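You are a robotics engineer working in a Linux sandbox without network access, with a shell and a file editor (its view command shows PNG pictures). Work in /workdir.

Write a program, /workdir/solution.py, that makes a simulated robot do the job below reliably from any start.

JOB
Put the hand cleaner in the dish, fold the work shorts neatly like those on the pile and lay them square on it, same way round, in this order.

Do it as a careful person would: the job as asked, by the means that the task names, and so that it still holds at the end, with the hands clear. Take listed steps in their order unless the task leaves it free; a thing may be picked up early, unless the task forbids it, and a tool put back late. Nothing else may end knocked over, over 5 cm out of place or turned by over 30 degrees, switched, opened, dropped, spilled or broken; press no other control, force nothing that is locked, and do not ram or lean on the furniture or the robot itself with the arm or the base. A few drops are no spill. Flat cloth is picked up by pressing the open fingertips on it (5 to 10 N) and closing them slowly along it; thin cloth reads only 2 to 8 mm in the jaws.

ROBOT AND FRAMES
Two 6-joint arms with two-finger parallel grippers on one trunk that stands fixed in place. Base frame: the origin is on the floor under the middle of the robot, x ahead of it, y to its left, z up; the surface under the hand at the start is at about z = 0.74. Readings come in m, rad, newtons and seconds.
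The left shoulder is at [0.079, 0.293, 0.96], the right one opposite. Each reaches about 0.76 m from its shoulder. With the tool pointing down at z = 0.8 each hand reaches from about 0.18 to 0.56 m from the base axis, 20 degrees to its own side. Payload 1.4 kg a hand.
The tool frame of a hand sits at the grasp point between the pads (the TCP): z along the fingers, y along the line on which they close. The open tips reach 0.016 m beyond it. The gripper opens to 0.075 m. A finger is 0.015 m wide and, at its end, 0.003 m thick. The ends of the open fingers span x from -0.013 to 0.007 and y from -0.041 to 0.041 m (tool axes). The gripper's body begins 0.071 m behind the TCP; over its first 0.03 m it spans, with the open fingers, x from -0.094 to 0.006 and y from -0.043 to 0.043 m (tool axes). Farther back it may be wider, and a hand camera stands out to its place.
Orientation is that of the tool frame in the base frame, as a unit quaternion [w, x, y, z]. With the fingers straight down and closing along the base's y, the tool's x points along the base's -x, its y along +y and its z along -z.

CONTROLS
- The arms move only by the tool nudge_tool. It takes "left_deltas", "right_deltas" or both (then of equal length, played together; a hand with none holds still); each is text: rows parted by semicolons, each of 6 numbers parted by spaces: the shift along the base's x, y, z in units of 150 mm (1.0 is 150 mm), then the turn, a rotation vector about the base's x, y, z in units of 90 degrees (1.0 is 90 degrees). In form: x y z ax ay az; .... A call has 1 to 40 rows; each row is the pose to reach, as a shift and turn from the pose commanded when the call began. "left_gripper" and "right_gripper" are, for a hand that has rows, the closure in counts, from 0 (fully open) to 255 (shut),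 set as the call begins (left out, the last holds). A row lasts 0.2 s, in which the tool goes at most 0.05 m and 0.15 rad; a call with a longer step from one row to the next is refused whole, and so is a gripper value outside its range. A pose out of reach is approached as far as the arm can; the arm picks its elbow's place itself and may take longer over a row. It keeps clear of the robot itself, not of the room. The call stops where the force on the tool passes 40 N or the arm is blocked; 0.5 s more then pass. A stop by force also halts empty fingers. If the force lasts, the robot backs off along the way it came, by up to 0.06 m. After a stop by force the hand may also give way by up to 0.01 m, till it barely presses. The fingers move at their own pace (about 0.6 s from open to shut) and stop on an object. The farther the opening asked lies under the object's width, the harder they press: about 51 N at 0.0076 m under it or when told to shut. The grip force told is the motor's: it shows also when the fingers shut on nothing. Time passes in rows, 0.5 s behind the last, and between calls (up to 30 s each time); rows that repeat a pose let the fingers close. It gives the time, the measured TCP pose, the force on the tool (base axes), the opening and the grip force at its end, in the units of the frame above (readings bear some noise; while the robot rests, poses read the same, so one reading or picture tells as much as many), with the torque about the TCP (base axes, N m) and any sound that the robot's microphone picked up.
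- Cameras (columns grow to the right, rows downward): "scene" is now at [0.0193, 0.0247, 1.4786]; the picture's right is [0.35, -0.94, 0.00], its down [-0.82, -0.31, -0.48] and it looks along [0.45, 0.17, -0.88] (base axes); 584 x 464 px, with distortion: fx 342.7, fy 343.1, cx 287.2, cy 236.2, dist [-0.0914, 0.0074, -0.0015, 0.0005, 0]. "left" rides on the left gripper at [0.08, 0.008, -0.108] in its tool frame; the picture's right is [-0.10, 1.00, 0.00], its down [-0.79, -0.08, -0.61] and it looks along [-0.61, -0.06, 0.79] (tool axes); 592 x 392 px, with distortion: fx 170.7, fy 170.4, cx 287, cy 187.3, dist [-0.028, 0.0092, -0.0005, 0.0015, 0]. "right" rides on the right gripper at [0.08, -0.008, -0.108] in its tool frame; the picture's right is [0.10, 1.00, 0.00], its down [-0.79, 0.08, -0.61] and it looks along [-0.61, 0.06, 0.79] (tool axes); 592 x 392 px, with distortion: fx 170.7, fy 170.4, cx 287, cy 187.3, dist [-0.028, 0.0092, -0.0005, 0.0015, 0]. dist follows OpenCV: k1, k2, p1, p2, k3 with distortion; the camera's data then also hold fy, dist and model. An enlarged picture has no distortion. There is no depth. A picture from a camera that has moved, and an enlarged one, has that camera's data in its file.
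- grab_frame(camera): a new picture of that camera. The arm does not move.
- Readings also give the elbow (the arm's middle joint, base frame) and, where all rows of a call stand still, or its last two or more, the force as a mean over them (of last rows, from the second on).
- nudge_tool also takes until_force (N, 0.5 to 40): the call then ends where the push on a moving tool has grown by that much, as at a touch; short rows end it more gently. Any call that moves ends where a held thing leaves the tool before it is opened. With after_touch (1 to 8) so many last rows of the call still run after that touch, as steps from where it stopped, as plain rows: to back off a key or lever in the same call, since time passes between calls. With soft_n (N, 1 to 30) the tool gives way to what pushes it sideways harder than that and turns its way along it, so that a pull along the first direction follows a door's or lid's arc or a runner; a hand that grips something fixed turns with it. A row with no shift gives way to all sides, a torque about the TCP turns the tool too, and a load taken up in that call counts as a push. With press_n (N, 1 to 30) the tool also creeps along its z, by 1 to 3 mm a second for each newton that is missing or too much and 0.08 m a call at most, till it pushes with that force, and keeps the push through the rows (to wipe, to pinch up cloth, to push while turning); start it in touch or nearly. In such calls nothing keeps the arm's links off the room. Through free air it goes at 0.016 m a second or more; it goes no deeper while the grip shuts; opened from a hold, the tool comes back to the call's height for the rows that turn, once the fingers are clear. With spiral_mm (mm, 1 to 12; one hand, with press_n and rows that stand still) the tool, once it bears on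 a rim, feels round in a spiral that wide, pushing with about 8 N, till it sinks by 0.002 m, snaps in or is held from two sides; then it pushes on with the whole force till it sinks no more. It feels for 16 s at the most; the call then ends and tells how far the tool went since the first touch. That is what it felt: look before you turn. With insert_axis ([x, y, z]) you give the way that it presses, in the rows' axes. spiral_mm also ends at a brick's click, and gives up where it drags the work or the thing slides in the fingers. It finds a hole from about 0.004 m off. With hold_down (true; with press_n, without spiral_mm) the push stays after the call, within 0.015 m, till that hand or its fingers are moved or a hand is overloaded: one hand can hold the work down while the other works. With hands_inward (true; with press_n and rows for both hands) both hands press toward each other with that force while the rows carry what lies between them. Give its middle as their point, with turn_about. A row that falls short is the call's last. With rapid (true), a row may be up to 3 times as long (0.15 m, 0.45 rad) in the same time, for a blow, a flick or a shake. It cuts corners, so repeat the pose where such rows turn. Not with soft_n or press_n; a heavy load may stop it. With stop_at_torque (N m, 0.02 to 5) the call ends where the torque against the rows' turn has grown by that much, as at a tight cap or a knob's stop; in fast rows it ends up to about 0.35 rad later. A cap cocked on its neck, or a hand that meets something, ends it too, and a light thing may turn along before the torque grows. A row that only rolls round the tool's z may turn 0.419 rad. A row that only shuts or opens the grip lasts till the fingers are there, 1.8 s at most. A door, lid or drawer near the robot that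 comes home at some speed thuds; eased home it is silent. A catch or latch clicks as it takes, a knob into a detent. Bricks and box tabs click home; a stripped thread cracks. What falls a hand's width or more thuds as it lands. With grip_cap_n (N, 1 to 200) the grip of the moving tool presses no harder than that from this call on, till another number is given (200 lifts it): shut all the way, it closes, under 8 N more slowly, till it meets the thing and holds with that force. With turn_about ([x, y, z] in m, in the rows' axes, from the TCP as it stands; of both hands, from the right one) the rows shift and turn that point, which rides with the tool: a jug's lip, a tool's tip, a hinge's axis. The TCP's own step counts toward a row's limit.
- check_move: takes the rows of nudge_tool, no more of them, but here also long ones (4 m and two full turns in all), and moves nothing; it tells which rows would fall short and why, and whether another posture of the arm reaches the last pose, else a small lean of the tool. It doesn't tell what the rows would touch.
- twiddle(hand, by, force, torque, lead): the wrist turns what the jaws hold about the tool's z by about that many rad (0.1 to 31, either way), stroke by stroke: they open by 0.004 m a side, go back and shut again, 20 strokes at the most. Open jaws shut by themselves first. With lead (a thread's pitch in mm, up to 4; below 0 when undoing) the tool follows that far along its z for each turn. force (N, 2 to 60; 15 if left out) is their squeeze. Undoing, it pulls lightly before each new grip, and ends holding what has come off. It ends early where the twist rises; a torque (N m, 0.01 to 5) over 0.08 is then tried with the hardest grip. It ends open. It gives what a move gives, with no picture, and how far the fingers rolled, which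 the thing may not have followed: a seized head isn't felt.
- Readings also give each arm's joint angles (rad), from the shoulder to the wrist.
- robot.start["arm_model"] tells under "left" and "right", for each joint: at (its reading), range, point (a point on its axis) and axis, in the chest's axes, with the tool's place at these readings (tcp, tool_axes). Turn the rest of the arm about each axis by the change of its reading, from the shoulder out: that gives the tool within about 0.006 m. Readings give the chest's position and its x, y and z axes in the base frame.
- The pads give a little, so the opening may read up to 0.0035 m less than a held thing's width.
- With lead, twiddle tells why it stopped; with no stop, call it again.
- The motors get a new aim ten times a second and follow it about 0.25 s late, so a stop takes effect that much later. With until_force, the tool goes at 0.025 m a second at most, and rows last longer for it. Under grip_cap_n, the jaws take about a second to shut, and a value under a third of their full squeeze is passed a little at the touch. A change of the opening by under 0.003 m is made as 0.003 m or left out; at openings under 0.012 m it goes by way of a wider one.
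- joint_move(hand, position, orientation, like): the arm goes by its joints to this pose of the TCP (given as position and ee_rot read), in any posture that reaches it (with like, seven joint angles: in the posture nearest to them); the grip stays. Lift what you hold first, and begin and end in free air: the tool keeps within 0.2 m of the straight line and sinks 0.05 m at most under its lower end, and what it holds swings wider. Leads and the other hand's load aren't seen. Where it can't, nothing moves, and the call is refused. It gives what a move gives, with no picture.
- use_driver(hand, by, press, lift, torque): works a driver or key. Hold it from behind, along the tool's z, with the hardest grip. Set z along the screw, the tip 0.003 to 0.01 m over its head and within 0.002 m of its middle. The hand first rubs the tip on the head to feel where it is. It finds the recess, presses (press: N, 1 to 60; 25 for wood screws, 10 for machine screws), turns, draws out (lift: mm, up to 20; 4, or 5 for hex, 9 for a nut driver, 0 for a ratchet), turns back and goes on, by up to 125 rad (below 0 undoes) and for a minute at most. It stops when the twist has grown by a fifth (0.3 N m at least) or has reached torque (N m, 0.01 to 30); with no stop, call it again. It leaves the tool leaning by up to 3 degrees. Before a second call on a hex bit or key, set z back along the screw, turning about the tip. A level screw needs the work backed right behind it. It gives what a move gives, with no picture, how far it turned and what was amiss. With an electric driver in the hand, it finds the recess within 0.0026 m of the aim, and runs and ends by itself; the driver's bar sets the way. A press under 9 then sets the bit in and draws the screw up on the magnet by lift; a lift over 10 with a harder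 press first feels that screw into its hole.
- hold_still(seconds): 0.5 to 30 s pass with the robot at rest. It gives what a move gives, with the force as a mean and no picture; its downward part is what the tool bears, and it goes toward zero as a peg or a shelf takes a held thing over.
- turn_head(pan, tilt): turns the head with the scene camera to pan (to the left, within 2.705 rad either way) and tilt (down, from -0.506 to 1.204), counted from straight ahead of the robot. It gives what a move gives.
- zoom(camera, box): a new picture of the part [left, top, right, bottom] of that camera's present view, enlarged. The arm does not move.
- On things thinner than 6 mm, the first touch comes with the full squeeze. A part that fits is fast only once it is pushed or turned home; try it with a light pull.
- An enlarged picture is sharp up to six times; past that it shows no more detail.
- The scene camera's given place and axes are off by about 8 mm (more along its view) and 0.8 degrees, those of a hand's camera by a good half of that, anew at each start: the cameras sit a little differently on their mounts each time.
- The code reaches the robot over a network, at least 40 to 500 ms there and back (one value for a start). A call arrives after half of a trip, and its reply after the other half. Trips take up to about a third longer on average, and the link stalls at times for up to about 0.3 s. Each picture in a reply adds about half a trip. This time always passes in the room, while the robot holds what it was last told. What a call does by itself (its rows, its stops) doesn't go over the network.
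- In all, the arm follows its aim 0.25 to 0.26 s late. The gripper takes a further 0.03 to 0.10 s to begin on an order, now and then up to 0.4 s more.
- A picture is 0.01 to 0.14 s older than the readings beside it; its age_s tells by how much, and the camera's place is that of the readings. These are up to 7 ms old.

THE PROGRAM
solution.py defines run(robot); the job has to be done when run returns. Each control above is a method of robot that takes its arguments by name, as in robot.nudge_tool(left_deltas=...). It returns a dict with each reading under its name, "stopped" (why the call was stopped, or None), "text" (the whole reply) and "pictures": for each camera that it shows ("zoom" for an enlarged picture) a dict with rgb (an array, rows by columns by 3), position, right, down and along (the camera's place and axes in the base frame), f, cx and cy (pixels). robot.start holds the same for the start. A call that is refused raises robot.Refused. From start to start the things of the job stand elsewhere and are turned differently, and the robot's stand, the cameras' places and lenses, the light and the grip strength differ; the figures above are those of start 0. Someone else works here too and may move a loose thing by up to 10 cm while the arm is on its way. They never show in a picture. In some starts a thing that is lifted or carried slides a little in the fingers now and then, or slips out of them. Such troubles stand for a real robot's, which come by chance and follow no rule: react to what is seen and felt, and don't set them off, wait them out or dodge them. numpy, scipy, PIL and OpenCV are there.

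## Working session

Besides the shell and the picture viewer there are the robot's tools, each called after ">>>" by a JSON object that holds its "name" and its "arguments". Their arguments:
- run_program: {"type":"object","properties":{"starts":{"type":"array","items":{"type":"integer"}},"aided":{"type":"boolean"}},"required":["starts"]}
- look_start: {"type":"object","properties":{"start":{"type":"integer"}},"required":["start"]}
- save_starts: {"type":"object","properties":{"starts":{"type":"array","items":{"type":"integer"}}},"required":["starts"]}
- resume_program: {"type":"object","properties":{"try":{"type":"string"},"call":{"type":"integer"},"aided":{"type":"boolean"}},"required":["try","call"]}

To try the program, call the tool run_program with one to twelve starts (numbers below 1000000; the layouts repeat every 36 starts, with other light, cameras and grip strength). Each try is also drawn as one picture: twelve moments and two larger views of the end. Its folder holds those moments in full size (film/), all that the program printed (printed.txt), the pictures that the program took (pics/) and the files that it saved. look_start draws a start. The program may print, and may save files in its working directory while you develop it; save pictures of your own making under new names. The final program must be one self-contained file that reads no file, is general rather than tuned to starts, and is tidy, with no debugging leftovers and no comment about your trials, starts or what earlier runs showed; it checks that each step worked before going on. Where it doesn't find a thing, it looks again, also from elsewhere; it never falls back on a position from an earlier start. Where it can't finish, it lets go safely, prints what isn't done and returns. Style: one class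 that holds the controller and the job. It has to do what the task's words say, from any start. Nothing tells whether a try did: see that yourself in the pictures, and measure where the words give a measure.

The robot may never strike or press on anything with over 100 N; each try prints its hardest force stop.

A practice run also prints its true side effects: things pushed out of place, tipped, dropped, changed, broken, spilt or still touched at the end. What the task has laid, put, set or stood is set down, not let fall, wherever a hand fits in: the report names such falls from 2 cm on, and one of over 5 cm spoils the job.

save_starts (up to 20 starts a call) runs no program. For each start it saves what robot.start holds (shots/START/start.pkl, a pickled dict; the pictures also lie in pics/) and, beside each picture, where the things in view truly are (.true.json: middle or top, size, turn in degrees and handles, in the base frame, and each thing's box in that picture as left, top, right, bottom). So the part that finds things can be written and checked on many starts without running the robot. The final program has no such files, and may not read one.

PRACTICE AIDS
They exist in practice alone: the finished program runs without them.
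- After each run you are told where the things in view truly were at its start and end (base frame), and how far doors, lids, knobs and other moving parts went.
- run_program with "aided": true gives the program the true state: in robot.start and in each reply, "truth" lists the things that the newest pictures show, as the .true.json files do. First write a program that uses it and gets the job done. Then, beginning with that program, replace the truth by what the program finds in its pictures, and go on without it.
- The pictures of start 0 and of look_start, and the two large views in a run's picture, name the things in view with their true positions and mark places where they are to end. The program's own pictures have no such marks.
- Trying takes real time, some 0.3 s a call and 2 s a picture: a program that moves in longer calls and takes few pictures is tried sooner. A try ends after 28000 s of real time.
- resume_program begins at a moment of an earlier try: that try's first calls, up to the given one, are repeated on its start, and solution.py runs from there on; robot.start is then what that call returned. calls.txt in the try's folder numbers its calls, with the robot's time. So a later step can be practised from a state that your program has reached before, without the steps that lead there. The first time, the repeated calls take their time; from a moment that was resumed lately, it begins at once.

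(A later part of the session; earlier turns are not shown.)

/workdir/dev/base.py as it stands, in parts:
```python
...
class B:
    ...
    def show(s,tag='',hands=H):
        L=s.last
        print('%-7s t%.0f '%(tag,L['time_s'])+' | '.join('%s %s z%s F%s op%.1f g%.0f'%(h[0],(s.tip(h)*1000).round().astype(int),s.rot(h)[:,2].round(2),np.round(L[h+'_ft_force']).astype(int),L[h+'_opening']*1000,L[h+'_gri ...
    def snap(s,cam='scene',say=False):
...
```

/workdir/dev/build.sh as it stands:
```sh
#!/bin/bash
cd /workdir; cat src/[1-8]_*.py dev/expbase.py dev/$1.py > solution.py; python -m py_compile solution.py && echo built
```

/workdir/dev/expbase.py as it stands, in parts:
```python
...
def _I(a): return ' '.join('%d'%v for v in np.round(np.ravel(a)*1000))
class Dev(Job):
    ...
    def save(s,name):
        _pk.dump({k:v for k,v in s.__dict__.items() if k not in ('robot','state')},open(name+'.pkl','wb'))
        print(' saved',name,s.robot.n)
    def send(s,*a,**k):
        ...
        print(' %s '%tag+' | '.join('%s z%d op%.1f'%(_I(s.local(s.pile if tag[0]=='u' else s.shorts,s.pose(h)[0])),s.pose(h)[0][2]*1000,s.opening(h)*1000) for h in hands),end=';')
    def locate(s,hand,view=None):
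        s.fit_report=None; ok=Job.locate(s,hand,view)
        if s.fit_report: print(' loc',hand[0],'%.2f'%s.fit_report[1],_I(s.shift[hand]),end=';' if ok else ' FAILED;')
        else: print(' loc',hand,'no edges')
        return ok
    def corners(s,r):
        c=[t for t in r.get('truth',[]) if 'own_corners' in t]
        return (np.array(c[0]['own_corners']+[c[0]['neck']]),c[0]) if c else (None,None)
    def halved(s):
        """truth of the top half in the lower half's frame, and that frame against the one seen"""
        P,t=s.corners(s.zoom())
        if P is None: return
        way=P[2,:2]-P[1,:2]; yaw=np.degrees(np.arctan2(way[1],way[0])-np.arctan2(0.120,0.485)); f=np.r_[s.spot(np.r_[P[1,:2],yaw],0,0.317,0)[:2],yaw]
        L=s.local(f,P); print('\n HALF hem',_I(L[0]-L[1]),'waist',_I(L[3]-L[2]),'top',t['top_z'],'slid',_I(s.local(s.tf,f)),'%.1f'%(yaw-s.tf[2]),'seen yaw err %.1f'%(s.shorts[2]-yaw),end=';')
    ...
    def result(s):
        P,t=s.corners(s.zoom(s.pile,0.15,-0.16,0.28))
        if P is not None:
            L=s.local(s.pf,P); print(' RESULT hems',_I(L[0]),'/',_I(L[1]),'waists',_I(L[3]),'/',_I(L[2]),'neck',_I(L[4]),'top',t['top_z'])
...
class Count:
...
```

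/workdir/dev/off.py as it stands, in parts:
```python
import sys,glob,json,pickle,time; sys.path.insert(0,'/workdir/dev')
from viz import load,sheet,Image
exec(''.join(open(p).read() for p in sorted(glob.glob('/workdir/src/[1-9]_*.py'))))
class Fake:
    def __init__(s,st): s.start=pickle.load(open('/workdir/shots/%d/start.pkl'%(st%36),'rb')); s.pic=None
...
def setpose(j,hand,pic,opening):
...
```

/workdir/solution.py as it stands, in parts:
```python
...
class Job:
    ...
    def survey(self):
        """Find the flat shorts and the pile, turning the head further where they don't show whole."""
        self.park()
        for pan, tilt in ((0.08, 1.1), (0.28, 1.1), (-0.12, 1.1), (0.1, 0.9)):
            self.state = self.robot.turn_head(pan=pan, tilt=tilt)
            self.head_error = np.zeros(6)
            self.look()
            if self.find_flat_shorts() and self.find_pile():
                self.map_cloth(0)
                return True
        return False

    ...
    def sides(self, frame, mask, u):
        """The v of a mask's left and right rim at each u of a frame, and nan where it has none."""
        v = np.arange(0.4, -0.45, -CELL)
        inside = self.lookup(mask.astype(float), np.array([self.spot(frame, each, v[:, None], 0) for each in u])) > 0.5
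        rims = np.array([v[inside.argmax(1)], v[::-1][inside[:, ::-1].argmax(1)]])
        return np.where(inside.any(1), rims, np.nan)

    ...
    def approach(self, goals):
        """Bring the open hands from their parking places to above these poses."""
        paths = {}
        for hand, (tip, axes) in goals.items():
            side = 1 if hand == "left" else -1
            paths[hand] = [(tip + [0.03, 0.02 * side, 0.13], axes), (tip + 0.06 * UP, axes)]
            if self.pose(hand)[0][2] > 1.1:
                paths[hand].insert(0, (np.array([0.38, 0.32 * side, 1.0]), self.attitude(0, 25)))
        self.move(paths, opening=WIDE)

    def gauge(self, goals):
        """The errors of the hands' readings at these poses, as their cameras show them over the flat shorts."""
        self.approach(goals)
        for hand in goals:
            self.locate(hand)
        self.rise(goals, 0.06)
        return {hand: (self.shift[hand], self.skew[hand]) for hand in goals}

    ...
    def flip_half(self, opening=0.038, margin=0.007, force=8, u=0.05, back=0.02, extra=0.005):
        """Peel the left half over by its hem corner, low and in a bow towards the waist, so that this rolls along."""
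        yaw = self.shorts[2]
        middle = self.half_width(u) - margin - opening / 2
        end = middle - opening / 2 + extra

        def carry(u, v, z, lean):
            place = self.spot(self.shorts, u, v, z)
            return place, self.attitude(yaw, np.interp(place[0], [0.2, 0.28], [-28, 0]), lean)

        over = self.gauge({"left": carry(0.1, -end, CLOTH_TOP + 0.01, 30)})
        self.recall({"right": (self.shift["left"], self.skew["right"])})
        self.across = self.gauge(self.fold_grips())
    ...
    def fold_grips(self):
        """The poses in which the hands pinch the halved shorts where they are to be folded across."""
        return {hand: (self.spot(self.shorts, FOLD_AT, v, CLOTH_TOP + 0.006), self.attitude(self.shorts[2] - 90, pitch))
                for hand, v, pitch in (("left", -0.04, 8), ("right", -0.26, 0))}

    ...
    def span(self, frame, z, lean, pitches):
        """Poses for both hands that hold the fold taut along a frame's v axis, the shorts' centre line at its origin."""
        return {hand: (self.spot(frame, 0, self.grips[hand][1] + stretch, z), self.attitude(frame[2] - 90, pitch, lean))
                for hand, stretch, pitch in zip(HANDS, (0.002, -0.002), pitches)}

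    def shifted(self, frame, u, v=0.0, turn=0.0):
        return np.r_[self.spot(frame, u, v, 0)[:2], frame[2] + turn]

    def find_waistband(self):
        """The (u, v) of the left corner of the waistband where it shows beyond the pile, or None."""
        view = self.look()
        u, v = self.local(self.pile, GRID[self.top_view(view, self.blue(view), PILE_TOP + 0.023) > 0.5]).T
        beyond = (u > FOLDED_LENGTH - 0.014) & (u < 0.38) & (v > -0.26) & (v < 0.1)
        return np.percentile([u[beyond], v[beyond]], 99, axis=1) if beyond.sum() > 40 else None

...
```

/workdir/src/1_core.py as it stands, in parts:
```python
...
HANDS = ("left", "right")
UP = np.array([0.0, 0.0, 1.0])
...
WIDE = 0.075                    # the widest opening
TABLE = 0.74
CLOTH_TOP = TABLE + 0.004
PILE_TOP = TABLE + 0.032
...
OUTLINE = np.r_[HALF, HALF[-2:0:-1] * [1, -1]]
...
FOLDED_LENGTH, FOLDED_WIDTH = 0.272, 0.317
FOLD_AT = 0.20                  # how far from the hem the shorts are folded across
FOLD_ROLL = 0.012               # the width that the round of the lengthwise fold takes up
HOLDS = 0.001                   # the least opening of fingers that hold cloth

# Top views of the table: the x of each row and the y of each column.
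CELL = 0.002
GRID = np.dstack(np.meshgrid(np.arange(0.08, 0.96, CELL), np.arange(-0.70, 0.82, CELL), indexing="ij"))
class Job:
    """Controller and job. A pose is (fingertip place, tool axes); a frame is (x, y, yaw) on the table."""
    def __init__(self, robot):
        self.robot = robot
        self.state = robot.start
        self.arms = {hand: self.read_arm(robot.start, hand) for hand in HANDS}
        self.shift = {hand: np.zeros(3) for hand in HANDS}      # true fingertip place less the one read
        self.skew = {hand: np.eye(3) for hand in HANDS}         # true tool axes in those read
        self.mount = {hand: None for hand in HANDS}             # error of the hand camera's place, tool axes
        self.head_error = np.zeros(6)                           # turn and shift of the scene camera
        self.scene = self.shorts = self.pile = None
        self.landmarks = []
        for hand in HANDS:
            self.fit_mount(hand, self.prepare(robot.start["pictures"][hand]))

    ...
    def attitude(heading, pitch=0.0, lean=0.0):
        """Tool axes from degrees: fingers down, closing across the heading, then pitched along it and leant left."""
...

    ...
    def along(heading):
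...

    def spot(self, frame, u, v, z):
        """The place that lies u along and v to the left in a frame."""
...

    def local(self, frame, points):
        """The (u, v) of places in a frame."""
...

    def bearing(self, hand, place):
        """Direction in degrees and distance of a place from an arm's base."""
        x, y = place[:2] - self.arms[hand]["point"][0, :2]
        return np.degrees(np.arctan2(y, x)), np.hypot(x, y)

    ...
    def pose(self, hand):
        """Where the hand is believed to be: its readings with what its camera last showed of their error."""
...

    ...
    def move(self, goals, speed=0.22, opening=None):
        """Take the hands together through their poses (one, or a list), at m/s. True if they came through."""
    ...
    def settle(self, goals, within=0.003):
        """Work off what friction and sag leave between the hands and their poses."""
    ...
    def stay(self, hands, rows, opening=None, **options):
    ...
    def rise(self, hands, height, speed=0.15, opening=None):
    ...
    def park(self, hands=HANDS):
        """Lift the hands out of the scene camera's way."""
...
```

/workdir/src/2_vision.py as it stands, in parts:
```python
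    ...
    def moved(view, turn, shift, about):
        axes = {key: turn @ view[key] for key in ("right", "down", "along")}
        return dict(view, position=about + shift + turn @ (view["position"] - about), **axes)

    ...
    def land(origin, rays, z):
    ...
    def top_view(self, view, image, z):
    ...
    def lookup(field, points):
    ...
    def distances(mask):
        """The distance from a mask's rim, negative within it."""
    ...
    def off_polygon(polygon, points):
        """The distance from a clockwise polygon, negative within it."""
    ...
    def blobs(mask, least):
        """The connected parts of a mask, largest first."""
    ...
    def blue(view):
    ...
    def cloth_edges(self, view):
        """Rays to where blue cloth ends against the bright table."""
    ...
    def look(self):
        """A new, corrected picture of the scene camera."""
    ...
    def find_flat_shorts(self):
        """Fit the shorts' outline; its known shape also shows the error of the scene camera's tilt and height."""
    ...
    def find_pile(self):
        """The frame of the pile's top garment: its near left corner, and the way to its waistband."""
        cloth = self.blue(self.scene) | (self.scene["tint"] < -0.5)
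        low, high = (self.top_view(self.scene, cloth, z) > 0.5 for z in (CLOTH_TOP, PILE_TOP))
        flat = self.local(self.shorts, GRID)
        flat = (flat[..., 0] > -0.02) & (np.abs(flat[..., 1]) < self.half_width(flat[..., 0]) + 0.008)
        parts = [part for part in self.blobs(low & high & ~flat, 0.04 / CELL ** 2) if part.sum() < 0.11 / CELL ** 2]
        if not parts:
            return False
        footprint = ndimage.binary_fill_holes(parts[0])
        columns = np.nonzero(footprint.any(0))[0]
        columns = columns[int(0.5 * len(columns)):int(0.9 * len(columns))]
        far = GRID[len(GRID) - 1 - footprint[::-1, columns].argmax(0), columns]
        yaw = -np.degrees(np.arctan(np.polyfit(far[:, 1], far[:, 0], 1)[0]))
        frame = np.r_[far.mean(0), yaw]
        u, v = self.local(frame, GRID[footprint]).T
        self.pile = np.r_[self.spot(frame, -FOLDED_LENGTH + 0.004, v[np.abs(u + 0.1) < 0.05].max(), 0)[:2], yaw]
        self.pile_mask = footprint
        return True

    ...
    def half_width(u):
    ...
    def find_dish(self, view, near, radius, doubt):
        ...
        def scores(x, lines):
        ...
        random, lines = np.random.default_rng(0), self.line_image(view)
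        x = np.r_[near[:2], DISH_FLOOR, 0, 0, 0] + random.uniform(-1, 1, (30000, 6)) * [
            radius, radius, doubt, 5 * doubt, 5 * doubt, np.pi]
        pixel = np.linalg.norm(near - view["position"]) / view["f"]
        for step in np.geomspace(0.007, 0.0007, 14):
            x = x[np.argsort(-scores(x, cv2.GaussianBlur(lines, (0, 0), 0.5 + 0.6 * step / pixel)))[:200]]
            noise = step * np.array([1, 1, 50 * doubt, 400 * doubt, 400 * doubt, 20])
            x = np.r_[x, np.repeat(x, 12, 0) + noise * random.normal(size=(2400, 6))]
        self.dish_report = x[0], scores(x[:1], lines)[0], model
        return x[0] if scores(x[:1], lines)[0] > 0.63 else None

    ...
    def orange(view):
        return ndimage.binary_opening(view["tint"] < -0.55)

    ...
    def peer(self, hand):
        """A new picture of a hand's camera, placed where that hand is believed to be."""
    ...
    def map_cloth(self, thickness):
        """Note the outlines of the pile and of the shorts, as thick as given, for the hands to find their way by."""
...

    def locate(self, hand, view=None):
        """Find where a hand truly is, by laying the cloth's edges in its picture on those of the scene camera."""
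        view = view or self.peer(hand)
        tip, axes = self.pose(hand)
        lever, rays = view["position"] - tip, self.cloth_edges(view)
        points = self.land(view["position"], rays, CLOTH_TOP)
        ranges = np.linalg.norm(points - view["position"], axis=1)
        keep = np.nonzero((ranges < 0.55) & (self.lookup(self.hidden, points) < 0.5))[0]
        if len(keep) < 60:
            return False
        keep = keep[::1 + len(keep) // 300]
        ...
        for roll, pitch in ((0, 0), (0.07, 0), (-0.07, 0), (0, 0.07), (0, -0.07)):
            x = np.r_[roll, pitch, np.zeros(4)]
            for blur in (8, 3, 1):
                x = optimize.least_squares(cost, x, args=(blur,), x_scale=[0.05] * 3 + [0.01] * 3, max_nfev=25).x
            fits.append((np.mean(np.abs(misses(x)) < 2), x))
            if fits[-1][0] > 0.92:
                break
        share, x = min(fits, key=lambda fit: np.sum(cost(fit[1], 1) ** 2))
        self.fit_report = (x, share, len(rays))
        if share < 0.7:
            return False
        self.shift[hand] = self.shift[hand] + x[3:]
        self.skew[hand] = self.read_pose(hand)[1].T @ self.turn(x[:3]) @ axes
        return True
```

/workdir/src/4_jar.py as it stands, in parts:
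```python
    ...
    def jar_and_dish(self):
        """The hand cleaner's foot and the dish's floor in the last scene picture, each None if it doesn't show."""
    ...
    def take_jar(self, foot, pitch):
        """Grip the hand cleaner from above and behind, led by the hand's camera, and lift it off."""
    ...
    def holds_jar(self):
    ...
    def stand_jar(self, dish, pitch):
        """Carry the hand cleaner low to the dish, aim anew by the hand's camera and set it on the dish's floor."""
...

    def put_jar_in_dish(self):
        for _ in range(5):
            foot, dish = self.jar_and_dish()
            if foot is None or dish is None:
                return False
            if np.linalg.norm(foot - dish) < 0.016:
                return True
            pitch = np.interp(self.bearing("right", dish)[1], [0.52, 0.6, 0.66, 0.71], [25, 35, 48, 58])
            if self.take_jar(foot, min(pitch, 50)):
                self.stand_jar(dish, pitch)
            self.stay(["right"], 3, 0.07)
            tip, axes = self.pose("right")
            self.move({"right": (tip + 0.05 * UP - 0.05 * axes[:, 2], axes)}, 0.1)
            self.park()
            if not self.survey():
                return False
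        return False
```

```bash
cd /workdir; cp -r src dev/src_030; python - <<'E'
import re
p='src/1_core.py'; s=open(p).read()
s=s.replace('''FOLD_AT = 0.20                  # how far from the hem the shorts are folded across
FOLD_ROLL = 0.012               # the width that the round of the lengthwise fold takes up
HOLDS = 0.001                   # the least opening of fingers that hold cloth
''','''HALVED_WAIST = 0.188            # the width of the waistband once the shorts are halved
FLIP_AT = 0.07                  # how far from the hem the left half is taken to be turned over
FOLD_AT = 0.205                 # how far from the hem the shorts are folded across
FOLD_ROLL = 0.012               # the width that the round of the lengthwise fold takes up
ONE_PLY, TWO_PLIES, FOUR_PLIES = 0.001, 0.0029, 0.0047      # the least openings of fingers that hold these
''')
s=s.replace('''        self.scene = self.shorts = self.pile = None
        self.landmarks = []
''','''        self.scene = None                                       # the last picture of the scene camera
        self.shorts = self.pile = self.dish = None              # two frames and a place
        self.shorts_mask = self.pile_mask = self.hidden = None  # top views
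        self.landmarks = []
        self.crease = 0.0                                       # the v of the lengthwise fold in the shorts' frame
        self.across = {}                                        # the hands' errors where they pinch the second fold
        self.grips = {}                                         # the (u, v) of the shorts that each hand holds
''')
open(p,'w').write(s)
p='src/2_vision.py'; s=open(p).read()
s=s.replace('''cloth = self.blue(self.scene) | (self.scene["tint"] < -0.5)''','''cloth = self.blue(self.scene) | ndimage.binary_dilation(self.orange(self.scene))''')
s=s.replace('''return ndimage.binary_opening(view["tint"] < -0.55)''','''return ndimage.binary_opening(view["tint"] < np.where(view["rgb"][..., 0] > 235, -0.25, -0.55))''')
s=s.replace('''        self.dish_report = x[0], scores(x[:1], lines)[0], model
''','').replace('''        self.fit_report = (x, share, len(rays))
''','')
s=s.replace('''    def locate(self, hand, view=None):''','''    def locate(self, hand):''').replace('view = view or self.peer(hand)','view = self.peer(hand)')
open(p,'w').write(s)
E
cat > src/3_cloth.py <<'E'

    def survey(self):
        """Find the flat shorts and the pile, turning the head further where they don't show whole."""
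        self.park()
        for pan, tilt in ((0.08, 1.1), (0.28, 1.1), (-0.12, 1.1), (0.1, 0.9)):
            self.state = self.robot.turn_head(pan=pan, tilt=tilt)
            self.head_error = np.zeros(6)
            self.look()
            if self.find_flat_shorts() and self.find_pile():
                self.map_cloth(0)
                return True
        return False

    def cloth_has_moved(self):
        """Whether the scene camera now shows cloth where its last picture showed none."""
        before = ndimage.binary_dilation(self.blue(self.scene), iterations=4)
        return (self.blue(self.look()) & ~before).sum() > 500

    def sides(self, frame, mask, u):
        """The v of a mask's left and right rim at each u of a frame, and nan where it has none."""
        v = np.arange(0.4, -0.45, -CELL)
        inside = self.lookup(mask.astype(float), np.array([self.spot(frame, each, v[:, None], 0) for each in u])) > 0.5
        rims = np.array([v[inside.argmax(1)], v[::-1][inside[:, ::-1].argmax(1)]])
        return np.where(inside.any(1), rims, np.nan)

    def find_waist_rims(self):
        """The v of the waistband's left and right end while the left half is being turned over, or None."""
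        view = self.look()
        u, v = np.moveaxis(self.local(self.shorts, GRID), -1, 0)
        cloth = self.top_view(view, self.blue(view), CLOTH_TOP + 0.008) > 0.5
        parts = self.blobs(cloth & (u > 0.36) & (u < 0.55) & (np.abs(v + 0.08) < 0.2), 0.008 / CELL ** 2)
        if not parts:
            return None
        left, right = self.sides(self.shorts, parts[0], np.percentile(u[parts[0]], 95) - [0.02, 0.03]).mean(1)
        return (left, right) if 0.17 < left - right < 0.27 else None

    def find_halved_shorts(self):
        """Fit the lower half of the shorts anew and find the crease, which should lie along v = 0."""
        self.look()
        self.find_pile()
        self.map_cloth(0.012)
        if self.shorts_mask.sum() < 0.08 / CELL ** 2:
            return False
        points = self.land(self.scene["position"], self.cloth_edges(self.scene), CLOTH_TOP)
        points = points[self.lookup(self.landmarks[0][0], points) < 0.008]
        middle = self.local(self.shorts, GRID[self.shorts_mask]).mean(0)
        frame = self.shifted(self.shorts, middle[0] - 0.228, middle[1] + 0.143)
        points = points[self.local(frame, points)[:, 1] < -0.14]
        for noise in (0.02, 0.002):
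            frame = optimize.least_squares(
                lambda x: np.arcsinh(self.off_polygon(OUTLINE, self.local(x, points)) / noise), frame,
                x_scale=[0.01, 0.01, 1], loss="cauchy").x
        u = np.arange(0.23, 0.44, 0.02)
        crease = self.sides(frame, self.shorts_mask, u)[0] + FOLD_ROLL
        if not np.all(np.abs(crease) < 0.06):
            return False
        self.shorts, self.crease = frame, np.polyval(np.polyfit(u, crease, 1), FOLD_AT)
        return True

    def find_waistband(self):
        """The (u, v) of the left corner of the waistband where it shows beyond the pile, or None."""
        view = self.look()
        u, v = self.local(self.pile, GRID[self.top_view(view, self.blue(view), PILE_TOP + 0.023) > 0.5]).T
        beyond = (u > FOLDED_LENGTH - 0.014) & (u < 0.38) & (v > -0.26) & (v < 0.1)
        return np.percentile([u[beyond], v[beyond]], 99, axis=1) if beyond.sum() > 40 else None

    # ------------------------------------------------------------------- cloth

    @staticmethod
    def above(goals, height):
        return {hand: (tip + height * UP, axes) for hand, (tip, axes) in goals.items()}

    def approach(self, goals):
        """Bring the open hands from their parking places to above these poses."""
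        paths = {}
        for hand, (tip, axes) in goals.items():
            side = 1 if hand == "left" else -1
            paths[hand] = [(tip + [0.03, 0.02 * side, 0.13], axes), (tip + 0.06 * UP, axes)]
            if self.pose(hand)[0][2] > 1.1:
                paths[hand].insert(0, (np.array([0.38, 0.32 * side, 1.0]), self.attitude(0, 25)))
        self.move(paths, opening=WIDE)

    def gauge(self, goals):
        """The errors of the hands' readings at these poses, as their cameras show them over the flat shorts."""
        self.approach(goals)
        for hand in goals:
            self.locate(hand)
        self.rise(goals, 0.06)
        return {hand: (self.shift[hand], self.skew[hand]) for hand in goals}

    def recall(self, errors):
        for hand, (shift, skew) in errors.items():
            self.shift[hand], self.skew[hand] = shift, skew

    def pinch(self, goals, opening, force):
        """Press the open fingertips on the cloth, close them along it and lift it a little."""
        press = dict(press_n=force, insert_axis=[0, 0, -1])
        self.move(self.above(goals, 0.016), 0.12, opening)
        self.settle(self.above(goals, 0.014))
        self.grips.update({hand: self.local(self.shorts, self.pose(hand)[0]) for hand in goals})
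        self.move(self.above(goals, -0.0012 * force), 0.04)
        self.stay(goals, 3, **press)
        self.stay(goals, 2, 0.0, grip_cap_n=200, **press)
        if min(self.state[hand + "_grip_force"] for hand in goals) < 25:
            self.stay(goals, 2, 0.0, grip_cap_n=45)
        self.rise(goals, 0.03, 0.1)

    def holds(self, hands, least=ONE_PLY):
        return all(self.opening(hand) > least for hand in hands)

    def let_go(self, hands, aside=np.zeros(3)):
        """Open the fingers a little and draw them out of the cloth, up and then away from the robot."""
        self.stay(hands, 2, 0.03)
        poses = {hand: self.pose(hand) for hand in hands}
        lift = {hand: 0.045 * UP + aside - [0.045 * min(axes[0, 2], 0), 0, 0] for hand, (_, axes) in poses.items()}
        self.move({hand: [(tip + lift[hand], axes), (tip + lift[hand] + [0.04, 0, 0.04], axes)]
                   for hand, (tip, axes) in poses.items()}, 0.15)

    def hem_pose(self, u, v, z, lean):
        place = self.spot(self.shorts, u, v, z)
        return place, self.attitude(self.shorts[2], np.interp(place[0], [0.2, 0.28], [-28, 0]), lean)

    def turn_over(self, start, end, errors):
        """Peel the left half over by its hem corner, low and in a bow towards the waist, so that this rolls along.

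        The waist lags behind; drawing the corner back towards the robot brings it over as far as is wanted.
        """
        bow = [self.hem_pose(FLIP_AT + 0.1 * np.sin(angle), start * np.cos(angle),
                             TABLE + 0.017 + 0.075 * np.sin(angle), min(30, 38 * angle))
               for angle in np.radians([30, 45, 60, 90, 120, 140])]
        self.move({"left": bow}, 0.15)
        self.recall(errors)
        u, lower_rim = FLIP_AT + 0.025, None
        for _ in range(4):
            goal = {"left": self.hem_pose(u, end, TABLE + 0.06, 30)}
            self.move(goal, 0.1)
            self.settle(goal, 0.005)
            rims = self.find_waist_rims()
            if rims is None:
                u = min(u, FLIP_AT - 0.005)
                break
            lower_rim = lower_rim or rims[1]
            lag = 2 * (rims[0] - lower_rim - HALVED_WAIST)
            if lag < 0.012 or not self.holds(["left"]):
                break
            u = max(u - min((lag - 0.006) / 1.15, 0.025), FLIP_AT - 0.04)
        self.move({"left": self.hem_pose(u, end, TABLE + 0.028, 30)}, 0.1)

    def halve_shorts(self):
        """Lay the left half of the shorts on the right one."""
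        for opening in (0.048, 0.055, 0.055, 0.06):
            width = self.half_width(FLIP_AT)
            landing = self.gauge({"left": self.hem_pose(0.1, opening - width, CLOTH_TOP + 0.01, 30)})
            self.shift["right"] = self.shift["left"]
            self.across = self.gauge(self.fold_grips())
            self.park(["right"])
            edge = np.fmin(width, self.sides(self.shorts, self.shorts_mask, [FLIP_AT])[0, 0] + 0.003)
            middle = edge - 0.01 - opening / 2
            grip = {"left": (self.spot(self.shorts, FLIP_AT, middle, CLOTH_TOP), self.attitude(self.shorts[2]))}
            self.approach(grip)
            if not self.cloth_has_moved():
                self.locate("left")
                self.pinch(grip, opening, 12)
                if self.holds(grip, TWO_PLIES):
                    self.turn_over(middle, opening - width, landing)
                self.let_go(grip, np.array([0.01, -0.015, 0]))
            self.park()
            if self.find_halved_shorts():
                return True
            if not self.survey():
                break
        return False

    def fold_grips(self):
        """The poses in which the hands pinch the halved shorts where they are to be folded across."""
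        right = -0.258 + max(0, 1.4 * self.crease - 0.006)
        return {hand: (self.spot(self.shorts, FOLD_AT, v, CLOTH_TOP + 0.006), self.attitude(self.shorts[2] - 90, pitch))
                for hand, v, pitch in (("left", self.crease - 0.04, 8), ("right", right, 0))}

    def take_fold(self):
        """Pinch all plies of the halved shorts with both hands."""
        self.recall(self.across)
        for _ in range(4):
            goals = self.fold_grips()
            self.approach(goals)
            if not self.cloth_has_moved():
                break
            self.park()
            if not self.find_halved_shorts():
                return False
        for force in (12, 15, 18):
            self.pinch(goals, WIDE, force)
            self.rise(goals, 0.03, 0.1)
            goals = {hand: (tip + 0.006 * self.along(self.shorts[2] + 90) * (hand == "right"), axes)
                     for hand, (tip, axes) in goals.items() if not self.holds([hand], FOUR_PLIES)}
            if not goals:
                return True
            self.move(self.above(goals, 0.016), 0.1)
        return False

    def span(self, frame, z, lean, pitches):
        """Poses for both hands that hold the fold taut along a frame's v axis, the shorts' centre line at its origin."""
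        return {hand: (self.spot(frame, 0, self.grips[hand][1] + stretch, z), self.attitude(frame[2] - 90, pitch, lean))
                for hand, stretch, pitch in zip(HANDS, (0.002, -0.002), pitches)}

    def drape(self, target, pitch):
        """Lift the shorts till both ends hang from the fold, and lay them out on the pile from its far side."""
        start = self.shifted(self.shorts, np.mean([grip[0] for grip in self.grips.values()]))
        way = [self.span(start, z, lean, (8, 0)) for z, lean in ((0.88, 10), (1.05, 45))]
        way += [self.span(start + share * (self.shifted(target, 0.18) - start), 1.05, 45 + 15 * share,
                          (8 + share * (pitch - 8), 0)) for share in (0.5, 1)]
        far = np.clip(self.local(self.pile, self.dish)[0] - 0.1, 0.24, 0.28)
        way += [self.span(self.shifted(target, u), z, lean, (pitch, np.interp(z, [0.8, 0.95], [10, 0])))
                for u, z, lean in ((far, 1.05, 70), (far - 0.005, 1.015, 70), (0.21, 0.95, 55), (0.14, 0.878, 35),
                                   (0.09, 0.825, 15))]
        for index, goal in enumerate(way):
            self.move(goal, 0.15 if index < 4 else 0.1)
            if index == 4:
                self.settle(goal, 0.005)
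            if not self.holds(HANDS):
                return False
        return True

    def drag(self, frame, pitch):
        """Draw the fold to a frame just over the pile; near the robot the hands lean away from its body."""
        x = min(self.spot(frame, 0, self.grips[hand][1], 0)[0] for hand in HANDS)
        lean = np.interp(x, [0.195, 0.215, 0.24, 0.32], [-24, -15, 0, 20])
        goals = self.span(frame, PILE_TOP + 0.027, lean, (pitch, 10))
        self.move(goals, 0.06)
        for hand, (tip, _) in goals.items():
            tip[2] = max(tip[2], self.pose(hand)[0][2])
        self.settle(goals, 0.004)

    def square_up(self, target, pitch):
        """Draw the shorts towards the robot, and straight, till the waistband lies on the pile's far edge."""
        frame = self.shifted(target, 0.058)
        self.drag(frame, pitch)
        for step in range(4):
            corner = self.find_waistband()
            near = self.local(self.pile, self.spot(frame, 0, self.crease - FOLD_ROLL, 0))
            pull = near[0] - 0.04 if corner is None else corner[0] - FOLDED_LENGTH + 0.002
            pull = min(pull, 0.025, near[0] - 0.008)
            if pull < 0.005:
                break
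            turn = aside = 0
            if step == 0 and pull > 0.015 and corner is not None and abs(corner[1] - near[1]) < 0.05:
                turn = np.clip(-0.5 * (corner[1] - near[1]) / 0.25, -pull / 0.3, pull / 0.3)
                aside = np.clip(-0.005 - (corner[1] + near[1]) / 2 - 0.125 * turn, -0.8 * pull, 0.8 * pull)
            frame = self.shifted(frame, -pull - 0.1 * turn, aside, np.degrees(turn))
            self.drag(frame, pitch)

    def stack_shorts(self):
        """Fold the halved shorts across and lay them on the pile."""
        if not self.take_fold():
            return False
        target = self.shifted(self.pile, 0, FOLD_ROLL - self.crease - 0.012)
        reach = self.bearing("left", self.spot(target, 0.05, self.grips["left"][1], 0))[1]
        pitch = np.interp(reach, [0.46, 0.6], [15, 36])
        if not self.drape(target, pitch):
            return False
        self.square_up(target, pitch)
        self.rise(HANDS, -0.008, 0.06)
        self.let_go(HANDS)
        self.move({"left": (np.array([0.38, 0.1, 0.95]), self.attitude(-50, 20)),
                   "right": (self.pose("right")[0] + [0.06, 0.03, 0.08], self.attitude(-45, 10))})
        self.park()
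        return True
E
python - <<'E'
p='/workdir/src/1_core.py'; s=open(p).read()
s=s.replace('''    def bearing(self''','''    def shifted(self, frame, u, v=0.0, turn=0.0):
        return np.r_[self.spot(frame, u, v, 0)[:2], frame[2] + turn]

    def bearing(self''')
open(p,'w').write(s)
E
python - <<'E'
import numpy as np,cv2
HALF = np.array([[0,0],[191, 0], [179, 12], [158, 18], [0, 35], [0, 317], [167, 303], [192, 287], [248, 281],[300, 267], [348, 249], [398, 226], [445, 200], [485, 197], [481, 150], [481, 0]],np.float32)[1:]
m=cv2.moments(HALF); print(m['m10']/m['m00'],m['m01']/m['m00'],m['m00'])
E
```

```text
226.98797518991753 143.13332910854277 126239.0
```

```bash
cd /workdir; python - <<'E'
p='src/3_cloth.py'; s=open(p).read()
s=s.replace('''        right = -0.258 + max(0, 1.4 * self.crease - 0.006)
''','''        left, right = max(self.crease, -0.005) - 0.04, max(0, 1.4 * self.crease - 0.006) - 0.258
''').replace('''(("left", self.crease - 0.04, 8), ("right", right, 0))''','''(("left", left, 8), ("right", right, 0))''')
s=s.replace("middle[0] - 0.228, middle[1] + 0.143","middle[0] - 0.227, middle[1] + 0.143")
open(p,'w').write(s)
p='src/4_jar.py'; s=open(p).read()
i=s.index('    def put_jar_in_dish')
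s=s[:i]+'''    def put_jar_in_dish(self):
        for _ in range(6):
            if not self.survey():
                return False
            foot, self.dish = self.jar_and_dish()
            if foot is None or self.dish is None:
                return False
            if np.linalg.norm(foot - self.dish) < 0.022:
                return True
            pitch = np.interp(self.bearing("right", self.dish)[1], [0.52, 0.6, 0.66, 0.71], [25, 35, 48, 58])
            if self.take_jar(foot, min(pitch, 50)):
                tip, axes = self.pose("right")
                if not self.stand_jar(self.dish, pitch) and self.holds_jar():
                    self.move({"right": (tip + 0.01 * UP, axes)}, 0.1)
                    self.move({"right": (tip - 0.027 * UP, axes)}, 0.04)
            self.stay(["right"], 3, 0.07)
            tip, axes = self.pose("right")
            self.move({"right": (tip + 0.05 * UP - 0.05 * axes[:, 2], axes)}, 0.1)
        return False
'''
open(p,'w').write(s)
E
cat > src/5_run.py <<'E'

    # --------------------------------------------------------------------- job

    def give_up(self):
        """Lower what the hands still hold to what lies under it, let go and take the hands clear."""
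        hands = [hand for hand in HANDS if self.state[hand + "_grip_force"] > 10 and self.holds([hand])]
        goals = {hand: self.pose(hand) for hand in hands}
        for tip, _ in goals.values():
            tip[2] = min(tip[2], 0.025 + (PILE_TOP if self.lookup(self.distances(self.pile_mask), tip[None]) < 0.02 else TABLE))
        if hands:
            self.move(goals, 0.08)
            self.let_go(hands)
        self.park()

    def run(self):
        steps = [(self.put_jar_in_dish, "putting the hand cleaner in the dish"),
                 (self.halve_shorts, "folding the shorts lengthwise"),
                 (self.stack_shorts, "folding the shorts across and laying them on the pile")]
        while steps:
            try:
                if not steps[0][0]():
                    break
            except self.robot.Refused as refusal:
                print("Refused:", refusal)
                break
            steps.pop(0)
        if steps:
            print("Not done: " + "; ".join(name for _, name in steps))
            self.give_up()
        else:
            print("Done.")
E
cat > src/9_main.py <<'E'


def run(robot):
    Job(robot).run()
E
python - <<'E'
p='/workdir/dev/expbase.py'; s=open(p).read()
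i=s.index('    def locate(s,hand'); j=s.index('    def corners')
s=s[:i]+'''    def locate(s,hand):
        ok=Job.locate(s,hand)
        if not ok: print(' loc',hand,'FAILED',end=';')
        return ok
    def cloth_has_moved(s):
        before = ndimage.binary_dilation(s.blue(s.scene), iterations=4); r=Job.cloth_has_moved(s)
        print(' new%d'%(s.blue(s.scene)&~before).sum(),end=';'); return r
    def pinch(s,goals,*a):
        Job.pinch(s,goals,*a); print(' pinch',' '.join('%.1f'%(s.opening(h)*1000) for h in goals),end=';')
    def find_waist_rims(s):
        r=Job.find_waist_rims(s); print(' rims',r and _I(r),'u%d'%(s.local(s.shorts,s.pose('left')[0])[0]*1000),end=';'); return r
    def find_waistband(s):
        r=Job.find_waistband(s); print(' band',r if r is None else _I(r),'at',_I(s.local(s.pile,np.array([s.pose(h)[0] for h in HANDS]))),'z',_I([s.pose(h)[0][2] for h in HANDS]),'op',' '.join('%.1f'%(s.opening(h)*1000) for h in HANDS),end=';'); return r
    def put_jar_in_dish(s):
        r=Job.put_jar_in_dish(s); print('layout',s.layout,'jar',r,end=';'); s.save('jar'); return r
    def halve_shorts(s):
        r=Job.halve_shorts(s); s.halved(); print(' crease',_I(s.crease),end=';'); s.save('half'); return r
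    def take_fold(s):
        r=Job.take_fold(s); s.save('held'); return r
    def square_up(s,*a):
        s.save('draped'); Job.square_up(s,*a); s.save('square')
    def stack_shorts(s):
        r=Job.stack_shorts(s); s.result(); return r
'''+s[j:]
s=s.replace("print(' saved',name,s.robot.n)","print(' [%s %d]'%(name,s.robot.n),end='')")
open(p,'w').write(s)
E
cat > dev/f1.py <<'E'
def run(robot):
    Dev(Count(robot)).run()
E
dev/build.sh f1
```

```text
built
```

>>> {"name": "run_program", "arguments": {"starts": [5,10,20,29,4,28], "aided": true}}

```text
start 5: the program ran to its end; ended at 131 s after 92 calls; force stops 0; side effects: work shorts is still touched; picture: runs/036_start5/film.png
truly, at the start (base frame, m): hand cleaner middle [0.306, -0.27, 0.798], turned -90.0 degrees; dish top [0.568, -0.177, 0.744], turned -89.0 degrees; blue work shorts middle [0.46, 0.252, 0.743], its own corners (two of the hem, then the upper outer ends) [[0.182, 0.534, 0.747], [0.267, -0.095, 0.746], [0.726, 0.088, 0.747], [0.673, 0.477, 0.751]], the middle of its top edge [0.7, 0.284, 0.742], 100% lying open; folded blue shorts middle [0.31, -0.314, 0.764], turned -89.0 degrees; folded blue shorts middle [0.29, -0.317, 0.748], turned -92.0 degrees; dish middle [0.568, -0.177, 0.75], turned -89.0 degrees
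truly, at the end (base frame, m): hand cleaner middle [0.567, -0.178, 0.77], turned -30.0 degrees; dish top [0.568, -0.177, 0.744], turned -89.0 degrees; blue work shorts middle [0.287, -0.291, 0.781], its own corners (two of the hem, then the upper outer ends) [[0.348, -0.441, 0.773], [0.385, -0.434, 0.776], [0.452, -0.349, 0.775], [0.44, -0.354, 0.792]], the middle of its top edge [0.445, -0.162, 0.793], 31% lying open; folded blue shorts middle [0.31, -0.314, 0.764], turned -89.0 degrees
layout 5 jar True; [jar 26] new0; pinch 3.9; rims 12 -190 u95; rims 0 -189 u79;
 HALF hem 18 -9 waist 4 7 top 0.766 slid -11 -2 1.4 seen yaw err 2.5; crease 6; [half 56] new0; pinch 8.1 6.3; [held 68] [draped 79] band 309 -24 at 61 -39 60 -267 z 797 799 op 6.9 6.0; band 269 -81 at 30 -27 34 -255 z 799 800 op 6.9 6.0; [square 86] RESULT hems 175 -286 / 212 -279 waists 268 -200 / 280 -195 neck 277 -8 top 0.82
Done.

start 10: the program ran to its end; ended at 160 s after 99 calls; force stops 0; side effects: none; picture: runs/036_start10/film.png
truly, at the start (base frame, m): hand cleaner middle [0.42, -0.219, 0.798], turned -90.0 degrees; dish top [0.686, -0.098, 0.744], turned -111.0 degrees; blue work shorts middle [0.514, 0.341, 0.743], its own corners (two of the hem, then the upper outer ends) [[0.253, 0.639, 0.746], [0.301, 0.007, 0.746], [0.77, 0.162, 0.747], [0.739, 0.553, 0.751]], the middle of its top edge [0.755, 0.359, 0.742], 100% lying open; folded blue shorts middle [0.423, -0.263, 0.764], turned -89.0 degrees; folded blue shorts middle [0.404, -0.266, 0.748], turned -92.0 degrees; dish middle [0.686, -0.098, 0.75], turned -111.0 degrees
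truly, at the end (base frame, m): hand cleaner middle [0.692, -0.101, 0.77], turned -88.0 degrees; dish top [0.686, -0.098, 0.744], turned -111.0 degrees; blue work shorts middle [0.521, 0.212, 0.748], its own corners (two of the hem, then the upper outer ends) [[0.353, 0.008, 0.759], [0.352, 0.005, 0.742], [0.749, 0.204, 0.744], [0.741, 0.207, 0.758]], the middle of its top edge [0.695, 0.389, 0.756], 44% lying open
layout 10 jar True; [jar 32] ! 36 right hand out of reach, approached as far as the arm can: row 24 (row 24: joint 4 at its end (1 is at the shoulder); sh
 new5; pinch 4.0; rims 17 -194 u97; rims -5 -194 u68;
 HALF hem 3 4 waist -6 4 top 0.768 slid -8 -3 1.2 seen yaw err -0.1; crease 1; [half 64] new2; pinch 9.6 0.0; pinch 0.0; pinch 0.0; [held 94] RESULT hems 74 114 / 73 111 waists 465 306 / 473 303 neck 422 488 top 0.793
Not done: folding the shorts across and laying them on the pile

start 20: the program ran to its end; ended at 163 s after 109 calls; force stops 1, the hardest at 42 N; side effects: none; picture: runs/036_start20/film.png
truly, at the start (base frame, m): hand cleaner middle [0.306, -0.284, 0.798], turned -89.0 degrees; dish top [0.612, -0.126, 0.744], turned -100.0 degrees; blue work shorts middle [0.418, 0.24, 0.743], its own corners (two of the hem, then the upper outer ends) [[0.164, 0.544, 0.746], [0.197, -0.089, 0.746], [0.67, 0.054, 0.747], [0.649, 0.447, 0.751]], the middle of its top edge [0.66, 0.252, 0.742], 100% lying open; folded blue shorts middle [0.311, -0.328, 0.764], turned -88.0 degrees; folded blue shorts middle [0.291, -0.331, 0.748], turned -91.0 degrees; dish middle [0.612, -0.126, 0.75], turned -100.0 degrees
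truly, at the end (base frame, m): hand cleaner middle [0.609, -0.132, 0.77], turned -20.0 degrees; dish top [0.612, -0.126, 0.744], turned -100.0 degrees; blue work shorts middle [0.291, -0.319, 0.783], its own corners (two of the hem, then the upper outer ends) [[0.288, -0.456, 0.773], [0.366, -0.485, 0.774], [0.45, -0.37, 0.775], [0.448, -0.369, 0.789]], the middle of its top edge [0.442, -0.178, 0.788], 30% lying open
layout 20 jar True; [jar 31] new0; pinch 3.3; rims 17 -186 u95; rims 1 -188 u72;
 HALF hem 23 69 waist 2 7 top 0.776 slid -11 0 1.4 seen yaw err -0.5; crease -6; [half 59] new0; pinch 8.3 8.3; [held 67] [draped 80] ! 81 stopped in row 5 (left hand): the arm was blocked; the commanded pose is now the measured one
 band 290 -28 at 59 -50 50 -245 z 817 803 op 6.9 6.1; ! 89 left hand out of reach, approached as far as the arm can: row 1 (row 1: the arm would meet the robot's body; short by 0.
 band 275 -56 at 41 -37 46 -238 z 809 802 op 6.9 6.3; ! 91 left hand out of reach, approached as far as the arm can: row 1 (row 1: the arm would meet the robot's body; short by 0.
 ! 92 left hand out of reach, approached as far as the arm can: row 1 (row 1: the arm would meet the robot's body; short by 0.
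 ! 93 left hand out of reach, approached as far as the arm can: row 1 (row 1: the arm would meet the robot's body; short by 0.
 band 275 -57 at 41 -38 41 -239 z 809 800 op 6.9 6.7; ! 95 left hand out of reach, approached as far as the arm can: row 1 (row 1: the arm would meet the robot's body; short by 0.
 ! 96 left hand out of reach, approached as far as the arm can: row 1 (row 1: the arm would meet the robot's body; short by 0.
 ! 97 left hand out of reach, approached as far as the arm can: row 1 (row 1: the arm would meet the robot's body; short by 0.
 band 275 -56 at 41 -39 36 -241 z 810 800 op 6.9 7.0; ! 99 left hand out of reach, approached as far as the arm can: row 1 (row 1: the arm would meet the robot's body; short by 0.
 ! 100 left hand out of reach, approached as far as the arm can: row 1 (row 1: the arm would meet the robot's body; short by 0.
 ! 101 left hand out of reach, approached as far as the arm can: row 1 (row 1: the arm would meet the robot's body; short by 0.
 ! 102 left hand out of reach, approached as far as the arm can: row 1 (row 1: the arm would meet the robot's body; short by 0.
 ! 103 left hand out of reach, approached as far as the arm can: row 1 (row 1: the arm would meet the robot's body; short by 0.
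 [square 103] ! 104 stopped in row 1 (right hand): the force on the tool passed its limit at 42 N (the readings are from after the stop); th
 RESULT hems 112 -285 / 188 -317 waists 274 -204 / 276 -205 neck 275 -13 top 0.817
Done.

start 29: the program ran to its end; ended at 159 s after 103 calls; force stops 0; side effects: none; picture: runs/036_start29/film.png
truly, at the start (base frame, m): hand cleaner middle [0.314, -0.305, 0.798], turned -86.0 degrees; dish top [0.666, -0.213, 0.744], turned -82.0 degrees; blue work shorts middle [0.418, 0.19, 0.743], its own corners (two of the hem, then the upper outer ends) [[0.164, 0.494, 0.746], [0.197, -0.139, 0.746], [0.67, 0.004, 0.747], [0.649, 0.397, 0.751]], the middle of its top edge [0.66, 0.202, 0.742], 100% lying open; folded blue shorts middle [0.321, -0.348, 0.764], turned -84.0 degrees; folded blue shorts middle [0.303, -0.349, 0.748], turned -87.0 degrees; dish middle [0.666, -0.213, 0.75], turned -82.0 degrees
truly, at the end (base frame, m): hand cleaner middle [0.66, -0.218, 0.77], turned -27.0 degrees; dish top [0.66, -0.214, 0.744], turned -83.0 degrees; blue work shorts middle [0.291, -0.324, 0.782], its own corners (two of the hem, then the upper outer ends) [[0.257, -0.417, 0.773], [0.38, -0.494, 0.777], [0.453, -0.361, 0.776], [0.458, -0.354, 0.792]], the middle of its top edge [0.435, -0.167, 0.777], 32% lying open; folded blue shorts middle [0.321, -0.348, 0.764], turned -84.0 degrees
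layout 29 jar True; [jar 37] new0; pinch 3.8; rims 1 -188 u95;
 HALF hem 37 87 waist 8 8 top 0.775 slid -7 0 1.3 seen yaw err -1.7; crease -7; [half 63] new0; pinch 9.6 6.1; [held 72] [draped 85] band 296 -1 at 58 -44 54 -249 z 803 799 op 7.7 5.8; ! 92 stopped in row 3 (left hand): the arm was blocked; the commanded pose is now the measured one
 band 270 -89 at 34 -41 26 -239 z 810 801 op 7.4 5.8; [square 97] RESULT hems 68 -220 / 182 -309 waists 275 -178 / 269 -185 neck 271 10 top 0.836
Done.

start 4: the program ran to its end; ended at 169 s after 97 calls; force stops 0; side effects: none; picture: runs/036_start4/film.png
truly, at the start (base frame, m): hand cleaner middle [0.424, -0.208, 0.798], turned -90.0 degrees; dish top [0.695, -0.129, 0.744], turned -79.0 degrees; blue work shorts middle [0.515, 0.355, 0.743], its own corners (two of the hem, then the upper outer ends) [[0.259, 0.657, 0.746], [0.297, 0.024, 0.746], [0.768, 0.171, 0.747], [0.744, 0.563, 0.751]], the middle of its top edge [0.757, 0.369, 0.742], 100% lying open; folded blue shorts middle [0.428, -0.252, 0.764], turned -89.0 degrees; folded blue shorts middle [0.409, -0.255, 0.748], turned -92.0 degrees; dish middle [0.695, -0.129, 0.75], turned -79.0 degrees
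truly, at the end (base frame, m): hand cleaner middle [0.69, -0.129, 0.77], turned -89.0 degrees; dish top [0.695, -0.129, 0.744], turned -79.0 degrees; blue work shorts middle [0.509, 0.217, 0.748], its own corners (two of the hem, then the upper outer ends) [[0.349, 0.007, 0.75], [0.332, 0.021, 0.742], [0.742, 0.211, 0.744], [0.727, 0.196, 0.755]], the middle of its top edge [0.691, 0.385, 0.762], 45% lying open
layout 4 jar True; [jar 26] ! 30 right hand out of reach, approached as far as the arm can: row 25 (row 25: joint 4 at its end (1 is at the shoulder); sh
 ! 31 right hand out of reach, approached as far as the arm can: row 3 (row 3: joint 4 at its end (1 is at the shoulder); shor
 new7; pinch 3.0; rims 22 -191 u93; rims 3 -190 u71; rims 1 -191 u65;
 HALF hem 17 9 waist -1 6 top 0.782 slid -15 -2 1.4 seen yaw err -0.1; crease -1; [half 60] new0; pinch 9.2 2.4; pinch 3.3; pinch 3.7; [held 92] RESULT hems 82 104 / 61 114 waists 446 284 / 461 298 neck 413 474 top 0.792
Not done: folding the shorts across and laying them on the pile

start 28: the program ran to its end; ended at 140 s after 93 calls; force stops 0; side effects: none; picture: runs/036_start28/film.png
truly, at the start (base frame, m): hand cleaner middle [0.365, -0.35, 0.798], turned -90.0 degrees; blue work shorts middle [0.468, 0.14, 0.743], its own corners (two of the hem, then the upper outer ends) [[0.214, 0.444, 0.746], [0.247, -0.189, 0.746], [0.72, -0.046, 0.747], [0.699, 0.347, 0.751]], the middle of its top edge [0.71, 0.152, 0.742], 100% lying open; folded blue shorts middle [0.369, -0.394, 0.764], turned -89.0 degrees; folded blue shorts middle [0.349, -0.397, 0.748], turned -91.0 degrees; dish middle [0.629, -0.354, 0.75], turned -67.0 degrees
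truly, at the end (base frame, m): hand cleaner middle [0.632, -0.357, 0.77], turned -61.0 degrees; dish top [0.629, -0.354, 0.744], turned -67.0 degrees; blue work shorts middle [0.338, -0.369, 0.782], its own corners (two of the hem, then the upper outer ends) [[0.357, -0.501, 0.775], [0.407, -0.535, 0.774], [0.49, -0.448, 0.778], [0.491, -0.426, 0.791]], the middle of its top edge [0.501, -0.25, 0.776], 31% lying open; folded blue shorts middle [0.369, -0.394, 0.764], turned -89.0 degrees; folded blue shorts middle [0.349, -0.397, 0.748], turned -91.0 degrees
layout 28 jar True; [jar 26] new0; pinch 3.5; rims 14 -186 u96; rims 4 -186 u77;
 HALF hem 28 61 waist -4 28 top 0.78 slid -10 1 1.1 seen yaw err 0.8; crease -8; [half 57] new0; pinch 8.2 7.8; [held 66] [draped 76] band 297 1 at 60 -38 59 -251 z 807 799 op 7.0 5.9; band 289 -5 at 33 -35 29 -247 z 802 798 op 7.0 6.2; band 269 -9 at 13 -31 7 -244 z 801 799 op 7.0 5.1; [square 87] RESULT hems 125 -265 / 175 -300 waists 260 -192 / 259 -214 neck 273 -16 top 0.81
Done.
```

```bash
cd /workdir/dev; python res.py 036 -1: 6 0.7; ls ../runs/036_start5/pics ../runs/036_start5/film
```

```text
../runs/036_start5/film:
00_0s.png
01_10s.png
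02_26s.png
03_32s.png
04_49s.png
05_60s.png
06_71s.png
07_80s.png
08_97s.png
09_109s.png
10_122s.png
11_131s.png

../runs/036_start5/pics:
000_left.json
000_left.png
000_right.json
000_right.png
000_scene.json
000_scene.png
003_scene.json
003_scene.png
006_right.json
006_right.png
009_right.json
009_right.png
011_right.json
011_right.png
014_right.json
014_right.png
019_right.json
019_right.png
031_scene.json
031_scene.png
033_left.json
033_left.png
038_left.json
038_left.png
039_right.json
039_right.png
044_scene.json
044_scene.png
045_left.json
045_left.png
057_scene.json
057_scene.png
060_scene.json
060_scene.png
066_scene.json
066_scene.png
067_zoom.json
067_zoom.png
069_scene.json
069_scene.png
099_scene.json
099_scene.png
102_scene.json
102_scene.png
109_zoom.json
109_zoom.png
```

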